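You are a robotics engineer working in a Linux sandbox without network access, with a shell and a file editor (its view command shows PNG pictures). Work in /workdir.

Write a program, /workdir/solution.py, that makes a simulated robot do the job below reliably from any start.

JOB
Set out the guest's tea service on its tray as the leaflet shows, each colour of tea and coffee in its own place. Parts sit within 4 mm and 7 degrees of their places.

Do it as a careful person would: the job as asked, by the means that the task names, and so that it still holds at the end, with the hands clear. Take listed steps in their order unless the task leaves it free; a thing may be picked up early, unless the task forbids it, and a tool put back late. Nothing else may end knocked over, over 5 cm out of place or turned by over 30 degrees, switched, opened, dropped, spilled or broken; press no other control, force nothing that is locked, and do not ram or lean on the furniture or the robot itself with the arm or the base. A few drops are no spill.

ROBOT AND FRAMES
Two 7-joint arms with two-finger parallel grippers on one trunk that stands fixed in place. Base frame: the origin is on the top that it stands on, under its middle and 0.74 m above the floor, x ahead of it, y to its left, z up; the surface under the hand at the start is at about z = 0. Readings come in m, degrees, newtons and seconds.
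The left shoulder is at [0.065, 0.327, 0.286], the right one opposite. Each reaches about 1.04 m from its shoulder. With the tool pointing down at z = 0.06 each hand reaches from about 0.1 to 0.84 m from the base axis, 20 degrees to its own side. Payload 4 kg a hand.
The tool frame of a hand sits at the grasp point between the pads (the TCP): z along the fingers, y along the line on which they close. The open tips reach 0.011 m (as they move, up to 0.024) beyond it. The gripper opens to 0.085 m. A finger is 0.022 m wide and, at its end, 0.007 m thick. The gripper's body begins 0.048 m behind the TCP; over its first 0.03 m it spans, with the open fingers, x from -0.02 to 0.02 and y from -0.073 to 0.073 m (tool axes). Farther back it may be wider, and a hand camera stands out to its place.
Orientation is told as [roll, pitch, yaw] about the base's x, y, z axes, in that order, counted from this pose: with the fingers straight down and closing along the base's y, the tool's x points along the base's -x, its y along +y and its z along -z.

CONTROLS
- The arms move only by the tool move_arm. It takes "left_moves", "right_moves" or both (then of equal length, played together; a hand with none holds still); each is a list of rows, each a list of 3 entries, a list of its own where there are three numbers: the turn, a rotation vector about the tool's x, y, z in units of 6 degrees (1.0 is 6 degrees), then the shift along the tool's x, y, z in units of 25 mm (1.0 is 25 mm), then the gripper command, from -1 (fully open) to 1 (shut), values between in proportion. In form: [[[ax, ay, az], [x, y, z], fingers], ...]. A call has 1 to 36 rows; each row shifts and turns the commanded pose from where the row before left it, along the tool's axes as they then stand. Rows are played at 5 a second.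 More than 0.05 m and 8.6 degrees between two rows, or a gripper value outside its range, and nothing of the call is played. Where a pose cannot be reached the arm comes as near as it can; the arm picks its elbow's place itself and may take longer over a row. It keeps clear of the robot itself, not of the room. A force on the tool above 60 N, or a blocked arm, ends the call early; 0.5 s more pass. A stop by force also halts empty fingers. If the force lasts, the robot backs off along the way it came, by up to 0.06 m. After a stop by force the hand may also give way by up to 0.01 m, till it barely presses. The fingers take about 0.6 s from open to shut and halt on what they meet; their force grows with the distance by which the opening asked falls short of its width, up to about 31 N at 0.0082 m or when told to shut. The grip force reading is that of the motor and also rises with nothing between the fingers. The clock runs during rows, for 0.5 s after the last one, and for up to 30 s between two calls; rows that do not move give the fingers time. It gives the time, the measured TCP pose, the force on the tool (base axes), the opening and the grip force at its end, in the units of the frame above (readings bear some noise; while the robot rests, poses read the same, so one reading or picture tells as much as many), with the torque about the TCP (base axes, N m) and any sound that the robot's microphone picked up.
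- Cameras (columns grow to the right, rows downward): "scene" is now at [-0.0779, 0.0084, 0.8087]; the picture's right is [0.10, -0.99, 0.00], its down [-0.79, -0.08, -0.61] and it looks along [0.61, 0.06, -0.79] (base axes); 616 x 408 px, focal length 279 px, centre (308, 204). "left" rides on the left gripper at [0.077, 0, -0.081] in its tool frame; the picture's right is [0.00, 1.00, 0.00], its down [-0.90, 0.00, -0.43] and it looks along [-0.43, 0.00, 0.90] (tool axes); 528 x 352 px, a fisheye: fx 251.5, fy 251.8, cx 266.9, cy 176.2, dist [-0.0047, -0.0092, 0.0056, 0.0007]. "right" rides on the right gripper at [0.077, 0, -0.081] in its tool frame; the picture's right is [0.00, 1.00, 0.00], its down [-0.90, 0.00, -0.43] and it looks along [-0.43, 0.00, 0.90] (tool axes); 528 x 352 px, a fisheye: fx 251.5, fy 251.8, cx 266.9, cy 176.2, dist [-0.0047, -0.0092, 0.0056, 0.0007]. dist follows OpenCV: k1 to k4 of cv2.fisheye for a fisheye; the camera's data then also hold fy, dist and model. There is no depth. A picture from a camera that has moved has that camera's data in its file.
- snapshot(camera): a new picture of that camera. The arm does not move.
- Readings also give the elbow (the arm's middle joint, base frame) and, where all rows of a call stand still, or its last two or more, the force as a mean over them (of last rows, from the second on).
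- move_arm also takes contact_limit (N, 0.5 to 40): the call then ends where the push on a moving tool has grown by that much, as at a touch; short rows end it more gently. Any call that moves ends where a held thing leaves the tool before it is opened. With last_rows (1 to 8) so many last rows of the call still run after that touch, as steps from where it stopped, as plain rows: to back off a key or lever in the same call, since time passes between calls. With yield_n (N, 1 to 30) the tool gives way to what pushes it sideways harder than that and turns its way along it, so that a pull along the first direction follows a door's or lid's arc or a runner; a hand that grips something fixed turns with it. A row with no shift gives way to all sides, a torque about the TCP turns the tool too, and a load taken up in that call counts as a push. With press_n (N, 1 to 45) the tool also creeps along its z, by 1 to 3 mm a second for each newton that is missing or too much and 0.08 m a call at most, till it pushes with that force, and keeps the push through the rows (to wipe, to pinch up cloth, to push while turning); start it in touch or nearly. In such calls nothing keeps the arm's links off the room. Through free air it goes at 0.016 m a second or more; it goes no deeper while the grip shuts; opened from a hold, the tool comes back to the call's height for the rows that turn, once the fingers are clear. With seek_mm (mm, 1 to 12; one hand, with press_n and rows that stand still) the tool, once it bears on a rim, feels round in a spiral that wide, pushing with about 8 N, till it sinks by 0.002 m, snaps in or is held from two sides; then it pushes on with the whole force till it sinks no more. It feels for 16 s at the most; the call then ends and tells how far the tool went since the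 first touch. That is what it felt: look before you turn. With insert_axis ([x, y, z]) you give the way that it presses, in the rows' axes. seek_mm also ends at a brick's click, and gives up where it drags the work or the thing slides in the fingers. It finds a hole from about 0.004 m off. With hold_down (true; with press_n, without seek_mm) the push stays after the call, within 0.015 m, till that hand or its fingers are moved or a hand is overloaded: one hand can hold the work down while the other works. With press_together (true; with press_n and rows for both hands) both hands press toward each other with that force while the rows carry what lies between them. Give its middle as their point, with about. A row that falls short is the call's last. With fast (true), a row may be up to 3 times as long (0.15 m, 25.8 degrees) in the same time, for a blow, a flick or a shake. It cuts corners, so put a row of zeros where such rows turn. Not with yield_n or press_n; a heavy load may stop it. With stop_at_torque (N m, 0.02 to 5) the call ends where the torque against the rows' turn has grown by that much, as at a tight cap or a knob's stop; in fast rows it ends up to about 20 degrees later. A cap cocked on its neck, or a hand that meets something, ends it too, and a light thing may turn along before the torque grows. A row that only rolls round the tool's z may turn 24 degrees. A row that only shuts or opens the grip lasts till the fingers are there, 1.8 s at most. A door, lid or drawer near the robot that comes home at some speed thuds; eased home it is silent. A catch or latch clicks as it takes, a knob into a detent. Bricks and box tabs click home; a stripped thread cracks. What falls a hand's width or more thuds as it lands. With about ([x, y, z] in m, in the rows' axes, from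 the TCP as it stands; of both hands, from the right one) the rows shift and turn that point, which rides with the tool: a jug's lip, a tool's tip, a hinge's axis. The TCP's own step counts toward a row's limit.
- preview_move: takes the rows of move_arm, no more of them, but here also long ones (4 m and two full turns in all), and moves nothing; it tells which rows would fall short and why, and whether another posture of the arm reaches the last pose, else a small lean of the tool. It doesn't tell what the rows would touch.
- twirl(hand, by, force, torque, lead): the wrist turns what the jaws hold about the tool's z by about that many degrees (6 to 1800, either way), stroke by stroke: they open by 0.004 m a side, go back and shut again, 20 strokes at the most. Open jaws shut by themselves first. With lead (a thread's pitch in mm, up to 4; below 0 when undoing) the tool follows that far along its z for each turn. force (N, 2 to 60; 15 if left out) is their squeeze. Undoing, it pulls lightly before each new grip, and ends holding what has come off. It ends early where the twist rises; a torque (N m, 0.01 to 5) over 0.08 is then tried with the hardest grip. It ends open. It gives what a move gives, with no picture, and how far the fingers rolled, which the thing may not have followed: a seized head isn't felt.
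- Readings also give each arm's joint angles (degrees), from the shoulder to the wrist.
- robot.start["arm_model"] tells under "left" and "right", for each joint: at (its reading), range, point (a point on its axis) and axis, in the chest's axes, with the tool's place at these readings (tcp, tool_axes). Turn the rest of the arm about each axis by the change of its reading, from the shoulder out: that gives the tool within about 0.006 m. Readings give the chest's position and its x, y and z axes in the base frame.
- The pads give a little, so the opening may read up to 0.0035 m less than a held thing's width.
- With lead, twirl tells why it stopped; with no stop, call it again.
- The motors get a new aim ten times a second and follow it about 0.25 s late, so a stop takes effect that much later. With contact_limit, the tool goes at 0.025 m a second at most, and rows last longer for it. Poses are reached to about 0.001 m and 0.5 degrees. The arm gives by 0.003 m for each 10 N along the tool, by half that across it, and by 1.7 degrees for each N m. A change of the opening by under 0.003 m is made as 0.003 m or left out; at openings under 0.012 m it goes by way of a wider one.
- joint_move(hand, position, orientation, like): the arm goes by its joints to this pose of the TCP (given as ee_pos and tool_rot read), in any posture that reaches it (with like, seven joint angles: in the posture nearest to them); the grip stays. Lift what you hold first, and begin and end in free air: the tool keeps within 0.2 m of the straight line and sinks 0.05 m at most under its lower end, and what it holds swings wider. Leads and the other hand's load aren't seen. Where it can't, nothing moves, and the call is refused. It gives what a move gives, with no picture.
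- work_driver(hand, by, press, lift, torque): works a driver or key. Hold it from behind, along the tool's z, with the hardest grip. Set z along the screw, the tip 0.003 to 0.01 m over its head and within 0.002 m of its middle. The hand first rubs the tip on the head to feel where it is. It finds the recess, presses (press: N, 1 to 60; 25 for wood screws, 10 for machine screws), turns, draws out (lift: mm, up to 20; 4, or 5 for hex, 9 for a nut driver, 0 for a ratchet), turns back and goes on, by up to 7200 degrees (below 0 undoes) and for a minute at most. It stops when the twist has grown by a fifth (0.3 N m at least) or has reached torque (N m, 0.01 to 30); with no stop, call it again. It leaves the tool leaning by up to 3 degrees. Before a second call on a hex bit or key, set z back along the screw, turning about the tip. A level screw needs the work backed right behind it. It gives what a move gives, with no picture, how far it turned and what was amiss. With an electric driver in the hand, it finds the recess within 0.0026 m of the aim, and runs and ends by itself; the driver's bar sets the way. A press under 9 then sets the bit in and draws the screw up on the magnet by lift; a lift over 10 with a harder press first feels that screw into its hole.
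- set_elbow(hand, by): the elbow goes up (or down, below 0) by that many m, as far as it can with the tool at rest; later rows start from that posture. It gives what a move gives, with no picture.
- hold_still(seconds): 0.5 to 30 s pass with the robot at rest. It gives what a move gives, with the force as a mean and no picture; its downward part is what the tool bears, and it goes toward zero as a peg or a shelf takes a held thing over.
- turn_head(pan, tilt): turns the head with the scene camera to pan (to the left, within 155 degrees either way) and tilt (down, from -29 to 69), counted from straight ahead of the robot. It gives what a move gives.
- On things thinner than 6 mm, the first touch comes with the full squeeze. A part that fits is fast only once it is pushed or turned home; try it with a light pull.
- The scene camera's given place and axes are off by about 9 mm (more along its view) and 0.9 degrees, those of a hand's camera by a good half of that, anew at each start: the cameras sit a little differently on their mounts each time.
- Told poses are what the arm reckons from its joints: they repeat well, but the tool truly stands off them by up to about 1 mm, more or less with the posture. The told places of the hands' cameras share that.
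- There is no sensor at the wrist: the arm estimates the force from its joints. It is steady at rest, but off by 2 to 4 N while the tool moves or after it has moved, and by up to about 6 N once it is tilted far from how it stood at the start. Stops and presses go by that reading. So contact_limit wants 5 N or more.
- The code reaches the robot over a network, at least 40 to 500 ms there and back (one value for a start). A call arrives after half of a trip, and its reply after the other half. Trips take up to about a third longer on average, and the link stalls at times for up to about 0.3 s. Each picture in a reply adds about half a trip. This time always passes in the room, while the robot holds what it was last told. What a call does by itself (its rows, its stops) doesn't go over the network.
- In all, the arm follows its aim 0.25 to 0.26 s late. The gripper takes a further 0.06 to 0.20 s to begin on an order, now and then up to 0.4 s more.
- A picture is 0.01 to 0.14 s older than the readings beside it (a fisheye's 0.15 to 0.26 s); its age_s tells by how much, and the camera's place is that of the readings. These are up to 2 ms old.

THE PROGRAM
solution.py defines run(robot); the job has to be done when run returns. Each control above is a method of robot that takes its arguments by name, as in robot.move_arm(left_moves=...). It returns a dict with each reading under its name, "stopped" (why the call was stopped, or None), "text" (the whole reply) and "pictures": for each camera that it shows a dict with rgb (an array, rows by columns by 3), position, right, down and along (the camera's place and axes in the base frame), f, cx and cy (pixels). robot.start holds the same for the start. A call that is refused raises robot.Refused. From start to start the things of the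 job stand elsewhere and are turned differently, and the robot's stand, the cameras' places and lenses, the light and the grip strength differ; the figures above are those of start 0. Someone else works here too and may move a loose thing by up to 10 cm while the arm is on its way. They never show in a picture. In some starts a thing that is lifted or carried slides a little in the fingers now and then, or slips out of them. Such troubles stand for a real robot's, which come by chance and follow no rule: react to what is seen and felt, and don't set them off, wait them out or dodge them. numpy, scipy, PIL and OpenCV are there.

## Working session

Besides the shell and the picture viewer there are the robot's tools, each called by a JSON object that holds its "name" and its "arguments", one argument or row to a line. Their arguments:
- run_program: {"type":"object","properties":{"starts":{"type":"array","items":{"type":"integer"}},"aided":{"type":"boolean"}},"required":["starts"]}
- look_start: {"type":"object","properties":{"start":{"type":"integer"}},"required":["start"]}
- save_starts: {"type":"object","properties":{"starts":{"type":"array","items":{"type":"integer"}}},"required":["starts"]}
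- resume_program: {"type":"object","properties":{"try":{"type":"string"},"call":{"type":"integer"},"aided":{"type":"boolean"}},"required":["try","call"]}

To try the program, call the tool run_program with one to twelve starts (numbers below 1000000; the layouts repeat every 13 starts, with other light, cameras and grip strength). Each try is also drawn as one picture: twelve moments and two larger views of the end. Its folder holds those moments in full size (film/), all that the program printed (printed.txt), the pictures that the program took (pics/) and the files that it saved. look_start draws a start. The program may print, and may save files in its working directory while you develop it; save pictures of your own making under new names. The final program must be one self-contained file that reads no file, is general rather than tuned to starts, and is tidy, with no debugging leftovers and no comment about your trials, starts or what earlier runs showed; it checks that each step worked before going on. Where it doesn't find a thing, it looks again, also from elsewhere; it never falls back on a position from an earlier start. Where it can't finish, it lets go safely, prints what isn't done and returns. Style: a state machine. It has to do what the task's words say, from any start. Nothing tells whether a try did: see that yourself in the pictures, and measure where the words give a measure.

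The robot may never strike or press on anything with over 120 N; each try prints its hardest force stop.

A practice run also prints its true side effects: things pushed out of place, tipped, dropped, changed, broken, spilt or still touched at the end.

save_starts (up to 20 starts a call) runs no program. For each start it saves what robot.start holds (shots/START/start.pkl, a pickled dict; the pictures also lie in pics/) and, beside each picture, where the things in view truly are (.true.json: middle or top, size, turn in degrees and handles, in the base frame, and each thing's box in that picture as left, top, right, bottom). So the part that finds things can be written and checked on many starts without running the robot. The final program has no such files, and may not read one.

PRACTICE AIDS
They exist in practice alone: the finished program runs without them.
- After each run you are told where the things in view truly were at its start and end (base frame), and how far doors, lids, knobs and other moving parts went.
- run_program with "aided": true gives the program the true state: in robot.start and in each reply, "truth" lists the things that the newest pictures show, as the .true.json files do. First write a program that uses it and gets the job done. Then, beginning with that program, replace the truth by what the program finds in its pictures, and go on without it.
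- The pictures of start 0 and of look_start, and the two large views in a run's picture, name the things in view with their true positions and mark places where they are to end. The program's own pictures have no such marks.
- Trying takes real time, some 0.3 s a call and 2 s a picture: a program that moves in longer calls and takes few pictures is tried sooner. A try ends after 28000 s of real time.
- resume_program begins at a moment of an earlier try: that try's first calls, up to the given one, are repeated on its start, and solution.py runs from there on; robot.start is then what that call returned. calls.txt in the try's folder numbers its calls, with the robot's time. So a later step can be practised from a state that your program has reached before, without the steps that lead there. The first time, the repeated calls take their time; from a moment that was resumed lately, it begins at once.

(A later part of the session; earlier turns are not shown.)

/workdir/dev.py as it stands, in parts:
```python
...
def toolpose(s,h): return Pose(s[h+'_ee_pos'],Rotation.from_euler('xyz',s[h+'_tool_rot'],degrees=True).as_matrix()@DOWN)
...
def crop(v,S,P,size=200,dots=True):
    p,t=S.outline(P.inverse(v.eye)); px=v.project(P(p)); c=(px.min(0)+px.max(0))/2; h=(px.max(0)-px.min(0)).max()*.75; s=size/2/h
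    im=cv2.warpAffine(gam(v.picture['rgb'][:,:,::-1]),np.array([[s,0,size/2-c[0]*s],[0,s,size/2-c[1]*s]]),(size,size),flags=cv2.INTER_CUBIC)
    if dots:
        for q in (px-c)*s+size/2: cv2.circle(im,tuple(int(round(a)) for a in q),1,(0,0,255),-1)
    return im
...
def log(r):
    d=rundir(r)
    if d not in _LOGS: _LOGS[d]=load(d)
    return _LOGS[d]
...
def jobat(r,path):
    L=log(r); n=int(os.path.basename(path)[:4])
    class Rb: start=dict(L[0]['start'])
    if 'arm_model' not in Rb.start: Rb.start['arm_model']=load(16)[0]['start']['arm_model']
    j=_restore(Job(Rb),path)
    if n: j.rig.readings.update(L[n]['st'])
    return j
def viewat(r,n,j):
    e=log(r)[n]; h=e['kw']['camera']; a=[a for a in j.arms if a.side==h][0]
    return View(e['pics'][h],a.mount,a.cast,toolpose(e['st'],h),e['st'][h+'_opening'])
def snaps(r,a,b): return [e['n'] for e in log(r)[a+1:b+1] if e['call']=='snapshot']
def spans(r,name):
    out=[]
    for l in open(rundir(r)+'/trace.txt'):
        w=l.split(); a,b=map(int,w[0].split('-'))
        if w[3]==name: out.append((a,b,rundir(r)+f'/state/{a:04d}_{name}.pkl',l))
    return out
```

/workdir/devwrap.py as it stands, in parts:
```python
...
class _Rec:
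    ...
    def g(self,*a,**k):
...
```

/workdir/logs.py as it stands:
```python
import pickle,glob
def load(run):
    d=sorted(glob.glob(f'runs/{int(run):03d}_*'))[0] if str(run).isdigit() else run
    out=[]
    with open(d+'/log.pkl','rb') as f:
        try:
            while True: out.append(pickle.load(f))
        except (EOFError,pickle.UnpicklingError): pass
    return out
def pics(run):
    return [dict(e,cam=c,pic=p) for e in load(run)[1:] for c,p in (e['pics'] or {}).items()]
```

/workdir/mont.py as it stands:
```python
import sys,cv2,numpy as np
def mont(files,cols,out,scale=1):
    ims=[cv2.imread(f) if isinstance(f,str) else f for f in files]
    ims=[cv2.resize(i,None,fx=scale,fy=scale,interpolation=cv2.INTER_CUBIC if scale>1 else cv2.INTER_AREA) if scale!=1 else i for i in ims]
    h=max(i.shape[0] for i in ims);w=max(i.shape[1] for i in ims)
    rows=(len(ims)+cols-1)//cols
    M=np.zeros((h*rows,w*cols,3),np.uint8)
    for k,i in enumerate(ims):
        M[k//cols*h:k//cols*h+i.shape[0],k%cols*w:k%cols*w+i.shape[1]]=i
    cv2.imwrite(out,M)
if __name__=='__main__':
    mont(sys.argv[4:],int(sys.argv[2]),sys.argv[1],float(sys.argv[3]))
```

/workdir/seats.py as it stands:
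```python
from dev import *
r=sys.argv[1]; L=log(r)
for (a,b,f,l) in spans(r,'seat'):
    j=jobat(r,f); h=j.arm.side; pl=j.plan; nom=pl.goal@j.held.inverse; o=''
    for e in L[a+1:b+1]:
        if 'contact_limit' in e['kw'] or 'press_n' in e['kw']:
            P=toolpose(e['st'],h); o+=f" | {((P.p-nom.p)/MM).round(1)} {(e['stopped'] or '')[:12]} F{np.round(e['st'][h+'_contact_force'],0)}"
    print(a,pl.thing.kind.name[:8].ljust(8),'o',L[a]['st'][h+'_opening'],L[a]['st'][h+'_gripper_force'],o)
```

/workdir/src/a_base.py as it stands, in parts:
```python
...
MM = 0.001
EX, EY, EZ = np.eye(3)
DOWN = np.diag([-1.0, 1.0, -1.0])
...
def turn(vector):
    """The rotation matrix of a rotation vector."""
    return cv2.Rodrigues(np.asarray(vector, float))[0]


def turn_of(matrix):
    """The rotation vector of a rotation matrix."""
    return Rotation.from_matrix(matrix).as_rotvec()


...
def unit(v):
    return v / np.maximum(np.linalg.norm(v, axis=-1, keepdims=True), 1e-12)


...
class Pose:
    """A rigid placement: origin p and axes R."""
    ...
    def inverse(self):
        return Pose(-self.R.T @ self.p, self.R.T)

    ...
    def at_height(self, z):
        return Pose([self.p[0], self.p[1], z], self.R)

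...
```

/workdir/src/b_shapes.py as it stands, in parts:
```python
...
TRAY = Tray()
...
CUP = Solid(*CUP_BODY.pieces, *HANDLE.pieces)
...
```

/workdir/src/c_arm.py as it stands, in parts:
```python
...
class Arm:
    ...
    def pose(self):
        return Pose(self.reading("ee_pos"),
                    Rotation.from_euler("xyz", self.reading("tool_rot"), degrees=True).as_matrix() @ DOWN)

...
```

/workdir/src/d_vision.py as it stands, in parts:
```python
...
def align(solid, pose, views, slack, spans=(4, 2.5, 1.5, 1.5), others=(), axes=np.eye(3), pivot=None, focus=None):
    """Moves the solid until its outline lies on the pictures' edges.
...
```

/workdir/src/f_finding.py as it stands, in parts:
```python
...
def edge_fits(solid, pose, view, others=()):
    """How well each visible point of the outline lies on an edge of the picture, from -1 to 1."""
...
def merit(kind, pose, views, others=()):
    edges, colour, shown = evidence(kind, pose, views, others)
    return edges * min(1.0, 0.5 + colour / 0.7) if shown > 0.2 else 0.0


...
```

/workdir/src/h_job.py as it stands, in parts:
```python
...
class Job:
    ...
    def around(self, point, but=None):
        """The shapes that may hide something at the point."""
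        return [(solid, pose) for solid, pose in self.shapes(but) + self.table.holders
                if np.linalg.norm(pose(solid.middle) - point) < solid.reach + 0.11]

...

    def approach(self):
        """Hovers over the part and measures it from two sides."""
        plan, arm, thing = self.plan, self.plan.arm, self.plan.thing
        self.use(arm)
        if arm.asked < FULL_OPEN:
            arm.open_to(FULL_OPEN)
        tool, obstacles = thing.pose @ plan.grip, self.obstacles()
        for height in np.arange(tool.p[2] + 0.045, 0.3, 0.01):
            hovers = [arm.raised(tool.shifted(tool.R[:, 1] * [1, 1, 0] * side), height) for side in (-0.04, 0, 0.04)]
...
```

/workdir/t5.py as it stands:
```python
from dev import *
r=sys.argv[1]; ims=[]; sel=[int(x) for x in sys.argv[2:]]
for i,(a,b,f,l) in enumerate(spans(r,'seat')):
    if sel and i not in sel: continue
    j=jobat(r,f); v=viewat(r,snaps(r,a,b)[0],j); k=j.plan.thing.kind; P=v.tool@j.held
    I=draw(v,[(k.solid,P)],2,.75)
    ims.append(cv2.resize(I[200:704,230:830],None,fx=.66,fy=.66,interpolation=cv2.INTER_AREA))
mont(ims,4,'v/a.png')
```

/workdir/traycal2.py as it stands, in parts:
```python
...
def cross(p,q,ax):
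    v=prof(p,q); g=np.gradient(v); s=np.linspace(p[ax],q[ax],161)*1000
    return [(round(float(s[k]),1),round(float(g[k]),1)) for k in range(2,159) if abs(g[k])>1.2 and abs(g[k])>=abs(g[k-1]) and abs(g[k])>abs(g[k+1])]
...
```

```bash
cd /workdir && cat > t6.py <<'E'
from dev import *
L=log(16); C={}; A=[];B=[]; out=[]
for p,e in zip(L[1:],L[2:]):
    kw=e['kw']
    if e['call']=='joint_move': h=kw['hand']; C[h]=None; continue
    if e['call']!='move_arm': continue
    h='left' if 'left_moves' in kw else 'right'; S=Pose()
    for r in kw[h+'_moves']: S=S@Pose(np.array(r[1])*.025,turn(np.radians(np.array(r[0])*6)))
    P0,P=toolpose(p['st'],h),toolpose(e['st'],h)
    a=P0@S; b=(C.get(h) or P0)@S; C[h]=b
    if e['stopped'] or 'stopped' in e['text']: C[h]=None; continue
    err=lambda g:np.r_[(P.p-g.p)/MM,np.degrees(turn_of(P.R@g.R.T))]
    A.append(err(a)); B.append(err(b))
    if 103<=e['n']<=122: print(e['n'],len(kw[h+'_moves']),'step',(P0.R@S.p/MM).round(1),'A',A[-1].round(2),'B',B[-1].round(2),e['st'][h+'_joint angles'])
print(np.std(A,0),np.std(B,0),np.mean(A,0))
E
python t6.py
```

```text
103 3 step [40.7  1.5 -0.1] A [-0.11 -0.08 -0.38  0.3  -0.   -0.03] B [-0.6  -0.41 -0.23  0.1  -0.1   0.28] [-3.4, 36.3, 0.8, 93.9, -0.3, 49.7, 94.5]
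104 2 step [ 0.1  0.1 -9.6] A [-0.01 -0.08  0.62  0.3  -0.1  -0.03] B [-0.59 -0.48  0.4   0.4  -0.2   0.25] [-3.5, 37.0, 0.8, 94.6, -0.3, 48.2, 94.4]
105 2 step [ 0.   0.1 -0.6] A [ 0.29  0.22 -0.18 -0.3   0.3  -0.03] B [-0.29 -0.26  0.22  0.1   0.1   0.21] [-4.1, 37.4, 0.4, 94.0, -0.7, 48.9, 95.0]
106 2 step [-0.3 -0.2  0.2] A [-0.01  0.22 -0.18 -0.2  -0.2  -0.03] B [-0.3  -0.05  0.04 -0.1  -0.1   0.18] [-4.1, 37.1, 0.4, 94.7, -0.6, 48.1, 95.0]
107 2 step [ 0.  -0.2  0.2] A [ 0.19  0.02 -0.08  0.3  -0.2  -0.03] B [-0.1  -0.03 -0.03  0.2  -0.3   0.15] [-3.5, 37.1, 0.7, 94.6, -0.2, 48.1, 94.4]
108 12 step [ -0.2  -0.  -34.9] A [-0.11  0.02 -0.18 -0.1   0.3  -0.03] B [-0.03  0.1  -0.21  0.1  -0.    0.11] [-4.1, 40.7, 0.2, 95.8, -0.3, 43.8, 94.6]
110 2 step [ 0.1 -0.   0.2] A [-0.21  0.02 -0.08 -0.   -0.3  -0.03] B [-0.23  0.12 -0.29  0.1  -0.3   0.08] [-4.1, 40.4, 0.2, 96.4, -0.3, 43.0, 94.6]
111 2 step [ 0.2 -0.   0.1] A [ 0.29 -0.08  0.52 -0.1   0.2  -0.03] B [ 0.06  0.03  0.23  0.   -0.1   0.04] [-4.1, 40.6, 0.2, 95.7, -0.3, 43.9, 94.6]
112 2 step [-0.3  0.1 -0.5] A [ 0.29 -0.08  0.52 -0.1   0.2  -0.03] B [ 0.36 -0.05  0.75 -0.1   0.1   0.01] [-4.1, 40.6, 0.2, 95.7, -0.3, 43.9, 94.6]
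113 3 step [0. 0. 0.] A [-0.1  0.  -0.3  0.1 -0.5  0. ] B [ 0.26 -0.05  0.45 -0.   -0.4   0.01] [-4.1, 40.4, 0.2, 96.4, -0.3, 43.0, 94.6]
114 3 step [ 0. -0. 12.] A [0.4 0.2 0.2 0.  0.  0. ] B [ 0.57  0.15  0.65 -0.   -0.4   0.01] [-4.1, 39.2, 0.1, 95.8, -0.2, 44.7, 94.5]
115 22 step [-114.5 -214.7   32.6] A [-0.37 -0.2  -0.58  0.    0.1  -0.06] B [ 0.01 -0.07 -0.72 -0.   -0.3  -0.06] [24.3, 29.1, -1.8, 108.6, 1.2, 42.5, 63.5]
117 2 step [ 0.3 -0.2  0.6] A [-0.3   0.24 -0.48  0.    0.1  -0.05] B [-0.3   0.17 -1.2  -0.   -0.2  -0.1 ] [24.3, 29.0, -1.8, 108.6, 1.2, 42.5, 63.5]
118 2 step [ 0.3 -0.2  0.5] A [ 0.8   0.24  0.72  0.    0.1  -0.05] B [ 0.5   0.4  -0.47 -0.   -0.1  -0.15] [24.2, 29.0, -1.8, 108.3, 1.2, 42.7, 63.5]
119 2 step [-0.8 -0.2 -0.7] A [-0.3  -0.96  0.52  0.    0.1  -0.05] B [ 0.2  -0.56  0.05 -0.   -0.   -0.19] [24.4, 29.0, -1.8, 108.4, 1.2, 42.7, 63.4]
120 2 step [ 0.3  1.  -0.5] A [-0.2   0.44 -1.08 -0.    0.1   0.45] B [-0.   -0.12 -1.03 -0.    0.1   0.26] [24.3, 29.1, -1.7, 108.6, 1.1, 42.4, 63.1]
121 32 step [  0.2  -0.3 -37.7] A [ 0.54  0.14  0.34  0.    0.08 -0.14] B [ 0.47  0.02 -0.69 -0.    0.18  0.12] [24.2, 33.3, -1.9, 110.5, 1.6, 36.2, 63.2]
[0.4264 0.3919 0.5348 0.1581 0.1707 0.1539] [0.6988 0.5904 0.5754 0.1821 0.2063 0.212 ] [-0.0015  0.0029  0.0093 -0.0007 -0.005   0.0023]
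```

```bash
cd /workdir && sed -i "s/C\[h\]=None; continue\n    if e\['call'\]!=/X/" t6.py && python - <<'E'
s=open('/workdir/t6.py').read()
s=s.replace("h=kw['hand']; C[h]=None; continue","h=kw['hand']; C[h]=Pose(kw['position'],Rotation.from_euler('xyz',kw['orientation'],degrees=True).as_matrix()@DOWN); continue")
s=s.replace("a=P0@S; b=","if C.get(h) is None: continue\n    a=P0@S; b=")
s=s.replace("    if 103<=e['n']<=122:","    out.append(np.linalg.norm(S.p)/MM)\n    if 0:")
s+="""
A,B,out=map(np.array,(A,B,out))
for k in (out<3,(out>=3)&(out<50),out>=50): print(k.sum(),'A',A[k].std(0).round(2),'B',B[k].std(0).round(2),B[k].mean(0).round(2))
print([e['text'].split('stopped')[1][:400] for e in L[1:] if e['stopped']][:1])
print(set(l[:150] for e in L[1:] for l in e['text'].split('\\n') if not l.startswith(('left','right','clock','chest','head','stopped'))))
"""
open('/workdir/t6.py','w').write(s)
E
python t6.py
```

```text
[0.4386 0.4058 0.5613 0.1696 0.1808 0.1648] [0.4278 0.4459 0.504  0.1579 0.1593 0.1495] [-0.0022  0.003   0.0049 -0.0015 -0.0023  0.0025]
220 A [0.37 0.4  0.46 0.17 0.2  0.16] B [0.45 0.45 0.49 0.15 0.16 0.14] [-0.01  0.03 -0.11  0.   -0.02 -0.  ]
105 A [0.43 0.33 0.73 0.18 0.14 0.15] B [0.39 0.47 0.58 0.17 0.16 0.16] [-0.06  0.02  0.   -0.03 -0.04  0.01]
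65 A [0.61 0.52 0.56 0.16 0.16 0.19] B [0.39 0.38 0.39 0.15 0.13 0.16] [-0.15 -0.03 -0.16 -0.02 -0.01 -0.02]
[" in row 9 (left hand): the force on the tool changed by as much as was asked; the commanded pose now lies on the row's line, as far along as the tool got"]
{'taken'}
```

```bash
cd /workdir
cat > t7.py <<'E'
from dev import *
r=sys.argv[1]
for (a,b,f,l),(a2,b2,f2,l2) in zip(spans(r,'seat'),spans(r,'release')):
    j=jobat(r,f); v=viewat(r,snaps(r,a,b)[0],j); k=j.plan.thing.kind; P=v.tool@j.held
    c=unit(v.tool.R[:,1]*[1,1,0]); axes=np.c_[np.cross(c,EZ),c,EZ]; sp=2*(k.fold==1)
    d=lambda F,P0,A:np.r_[(F.pose(k.solid.middle)-P0(k.solid.middle))@A/MM,np.degrees(turn_of(F.pose.R@P0.R.T))@A].round(1)
    f1=align(k.solid,P,[v],(1.5,.5,0,0,0,sp),(5,3,1.5,1.5),axes=axes); f2_=align(k.solid,P,[v],(4,.5,4,0,8,sp),(5,3,1.5,1.5,1.5),axes=axes)
    s=f"{k.name[:7]:7} hand {d(f1,P,axes)[:2]} {f1.support:.2f} {edge_fits(k.solid,f1.pose,v).mean():.2f} free {d(f2_,P,axes)[[0,2,4]]} {f2_.support:.2f} {edge_fits(k.solid,f2_.pose,v).mean():.2f}"
    j=jobat(r,f2); v=viewat(r,snaps(r,a2,b2)[0],j); pl=j.plan; G=pl.goal.at_height(pl.place.at[2]*MM-(2*MM if pl.place.at[2]==9 else 0)); ot=j.around(G.p,but=pl.thing)+[(TRAY.box,j.tray)]
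    tr=align(TRAY,j.tray,[v],(3,3,0,0,0,.1),(5,3,1.5,1.5),ot[:-1]+[(k.solid,G)],pivot=G.p,focus=G.p); G=tr.pose@j.tray.inverse@G
    f1=align(k.solid,G,[v],(3,3,0,0,0,3*(k.fold>0)),(5,3,1.5,1.5),ot); f3=align(k.solid,f1.pose,[v],(3,3,3,6,6,3*(k.fold>0)),(3,1.5,1.5),ot)
    print(s,f"| tray {((tr.pose.p-j.tray.p)[:2]/MM).round(1)} {tr.support:.2f} seat {d(f1,G,np.eye(3))[[0,1,5]]} {merit(k,f1.pose,[v],ot):.2f} free {d(f3,G,np.eye(3))[2:5]} {merit(k,f3.pose,[v],ot):.2f}")
E
python t7.py 16
```

```text
lower d hand [ 0.9 -0.5] 0.83 0.84 free [0.7 0.1 0.5] 0.81 0.83 | tray [0.5 0.2] 0.97 seat [ 0.1  0.9 -0.4] 0.79 free [1.2 0.5 0.1] 0.79
upper d hand [ 0.2 -0.5] 0.90 0.85 free [ 0.4  0.1 -0.4] 0.90 0.86 | tray [-0.5 -0.4] 0.90 seat [-0.8  0.4  0. ] 0.41 free [0.4 0.  0.9] 0.41
breakfa hand [ 0.5 -0.3] 0.95 0.89 free [0.3 0.1 0.3] 1.00 0.89 | tray [0.3 0.3] 0.96 seat [-0.   0.  -0.2] 0.81 free [ 2.2  1.5 -0.2] 0.78
mint te hand [ 1.1 -0.6] 1.00 0.85 free [0.7 0.6 0.1] 1.00 0.84 | tray [0.5 0.1] 0.97 seat [-0.1 -0.6 -0.2] 0.74 free [ 1.8 -0.3 -0.2] 0.74
camomil hand [ 0.1 -0.4] 1.00 0.89 free [ 0.   0.4 -0.3] 1.00 0.90 | tray [-0.1 -0.2] 0.90 seat [ 0.4 -0.8 -0. ] 0.83 free [ 1.9  0.1 -0. ] 0.84
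berry t hand [-0.2 -0.4] 0.83 0.83 free [ 0.5 -0.4 -1. ] 0.83 0.83 | tray [-0.1 -0.6] 0.86 seat [ 0.2  0.4 -0.1] 0.81 free [1.7 0.4 0.5] 0.81
milk po hand [-0.2 -0.3] 0.86 0.89 free [-0.8  0.9 -0.3] 0.87 0.90 | tray [-0.3 -0.1] 0.86 seat [-0.4 -0.1 -0. ] 0.85 free [ 1.4 -0.2  0.4] 0.85
milk po hand [ 0.4 -0.4] 0.86 0.88 free [ 0.2  0.3 -0.3] 0.88 0.88 | tray [-0.4 -0.5] 0.82 seat [-0.3  0.4 -0. ] 0.82 free [1.1 0.2 0.3] 0.84
teal ca hand [ 0.  -0.3] 0.70 0.71 free [ 0.5 -0.6 -0.7] 0.74 0.70 | tray [-0.4 -0.1] 0.82 seat [ 0.8  0.5 -0. ] 0.67 free [-0.   0.9  2. ] 0.69
teal ca hand [-0.3 -0.4] 0.68 0.60 free [-0.  -0.4 -0.2] 0.71 0.60 | tray [-0.2  0.3] 0.78 seat [ 0.5 -0.5 -0. ] 0.66 free [-0.3  1.3  1.8] 0.69
gold ca hand [-0.5 -0.1] 0.74 0.61 free [-0.7  0.5 -1.1] 0.70 0.63 | tray [-0.  -0.5] 0.82 seat [0.5 0.6 0. ] 0.60 free [-0.2 -3.5  2.2] 0.62
gold ca hand [ 0.3 -0.1] 0.70 0.65 free [ 0.4 -0.1 -1.4] 0.74 0.67 | tray [-0.4 -0.3] 0.74 seat [-0.3 -0.1 -0. ] 0.68 free [0.3 1.  1.6] 0.68
water b hand [-0.2  0. ] 0.85 0.83 free [-0.7  1.6  0.1] 0.99 0.87 | tray [0.3 0.3] 0.58 seat [ 1.1 -0.1 -0. ] 0.75 free [ 0.6 -0.3 -0.2] 0.75
water b hand [-0.3 -0.4] 0.85 0.79 free [-0.9  2.2 -0.1] 0.93 0.85 | tray [ 0.3 -0. ] 0.53 seat [-0.2 -0.7 -0. ] 0.75 free [ 0.7 -0.4 -0.2] 0.75
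welcome hand [ 0.6 -0.4] 0.79 0.65 free [0.6 0.9 0.4] 0.81 0.65 | tray [0.1 0.1] 0.77 seat [ 0.7  0.8 -0.3] 0.69 free [ 1.6 -1.9 -0.8] 0.62
saucer  hand [ 0.3 -0.6] 0.41 0.63 free [-0.2  2.2 -0.5] 0.91 0.85 | tray [-0.1  1.7] 0.50 seat [-0.4  0.3  0. ] 0.76 free [1.4 0.1 0.5] 0.80
saucer  hand [-1.5  0.2] 0.72 0.71 free [-1.5  1.3 -1.2] 0.92 0.82 | tray [0.7 2.1] 0.41 seat [-0.7  0.7  0. ] 0.74 free [ 1.6 -0.4  0. ] 0.77
cup     hand [-0.  -0.7] 0.65 0.64 free [-1.8  1.4  1.5] 0.71 0.66 | tray [1.6 0.1] 0.37 seat [1.2 1.6 1.2] 0.55 free [ 2.1 -2.1  0.6] 0.61
cup     hand [ 1.1 -0.7] 0.61 0.54 free [-1.9  2.4  0.5] 0.64 0.55 | tray [1.2 0.9] 0.43 seat [ 1.   1.1 -1.6] 0.49 free [ 3.2 -1.6 -1.1] 0.57
```

```bash
cd /workdir && cat > t8.py <<'E'
from dev import *
r=16; ims=[]
for (a,b,f,l),(a1,b1,f1,l1),(a2,b2,f2,l2) in list(zip(spans(r,'approach'),spans(r,'grasp')[:11]+[None]+spans(r,'grasp')[11:],spans(r,'release')[:11]+[None]+spans(r,'release')[11:]))[-2:]:
    j=jobat(r,f1); P=j.plan.thing.pose; print(P.p,P.yaw,P.tilt,j.plan.thing.middle)
    for n in snaps(r,a,b)+snaps(r,a1,b1): ims.append(crop(viewat(r,n,j),CUP,P,390))
    j=jobat(r,f2); ims.append(crop(viewat(r,snaps(r,a2,b2)[0],j),CUP,j.plan.goal,390))
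mont(ims,4,'v/a.png')
E
python t8.py
```

```text
[ 0.6717 -0.196   0.0108] 93.4038480247021 1.7414496586676527 [ 0.6718 -0.1875  0.0386]
[ 0.7012 -0.2999  0.009 ] -146.77327124711974 0.0 [ 0.6946 -0.3042  0.037 ]
```

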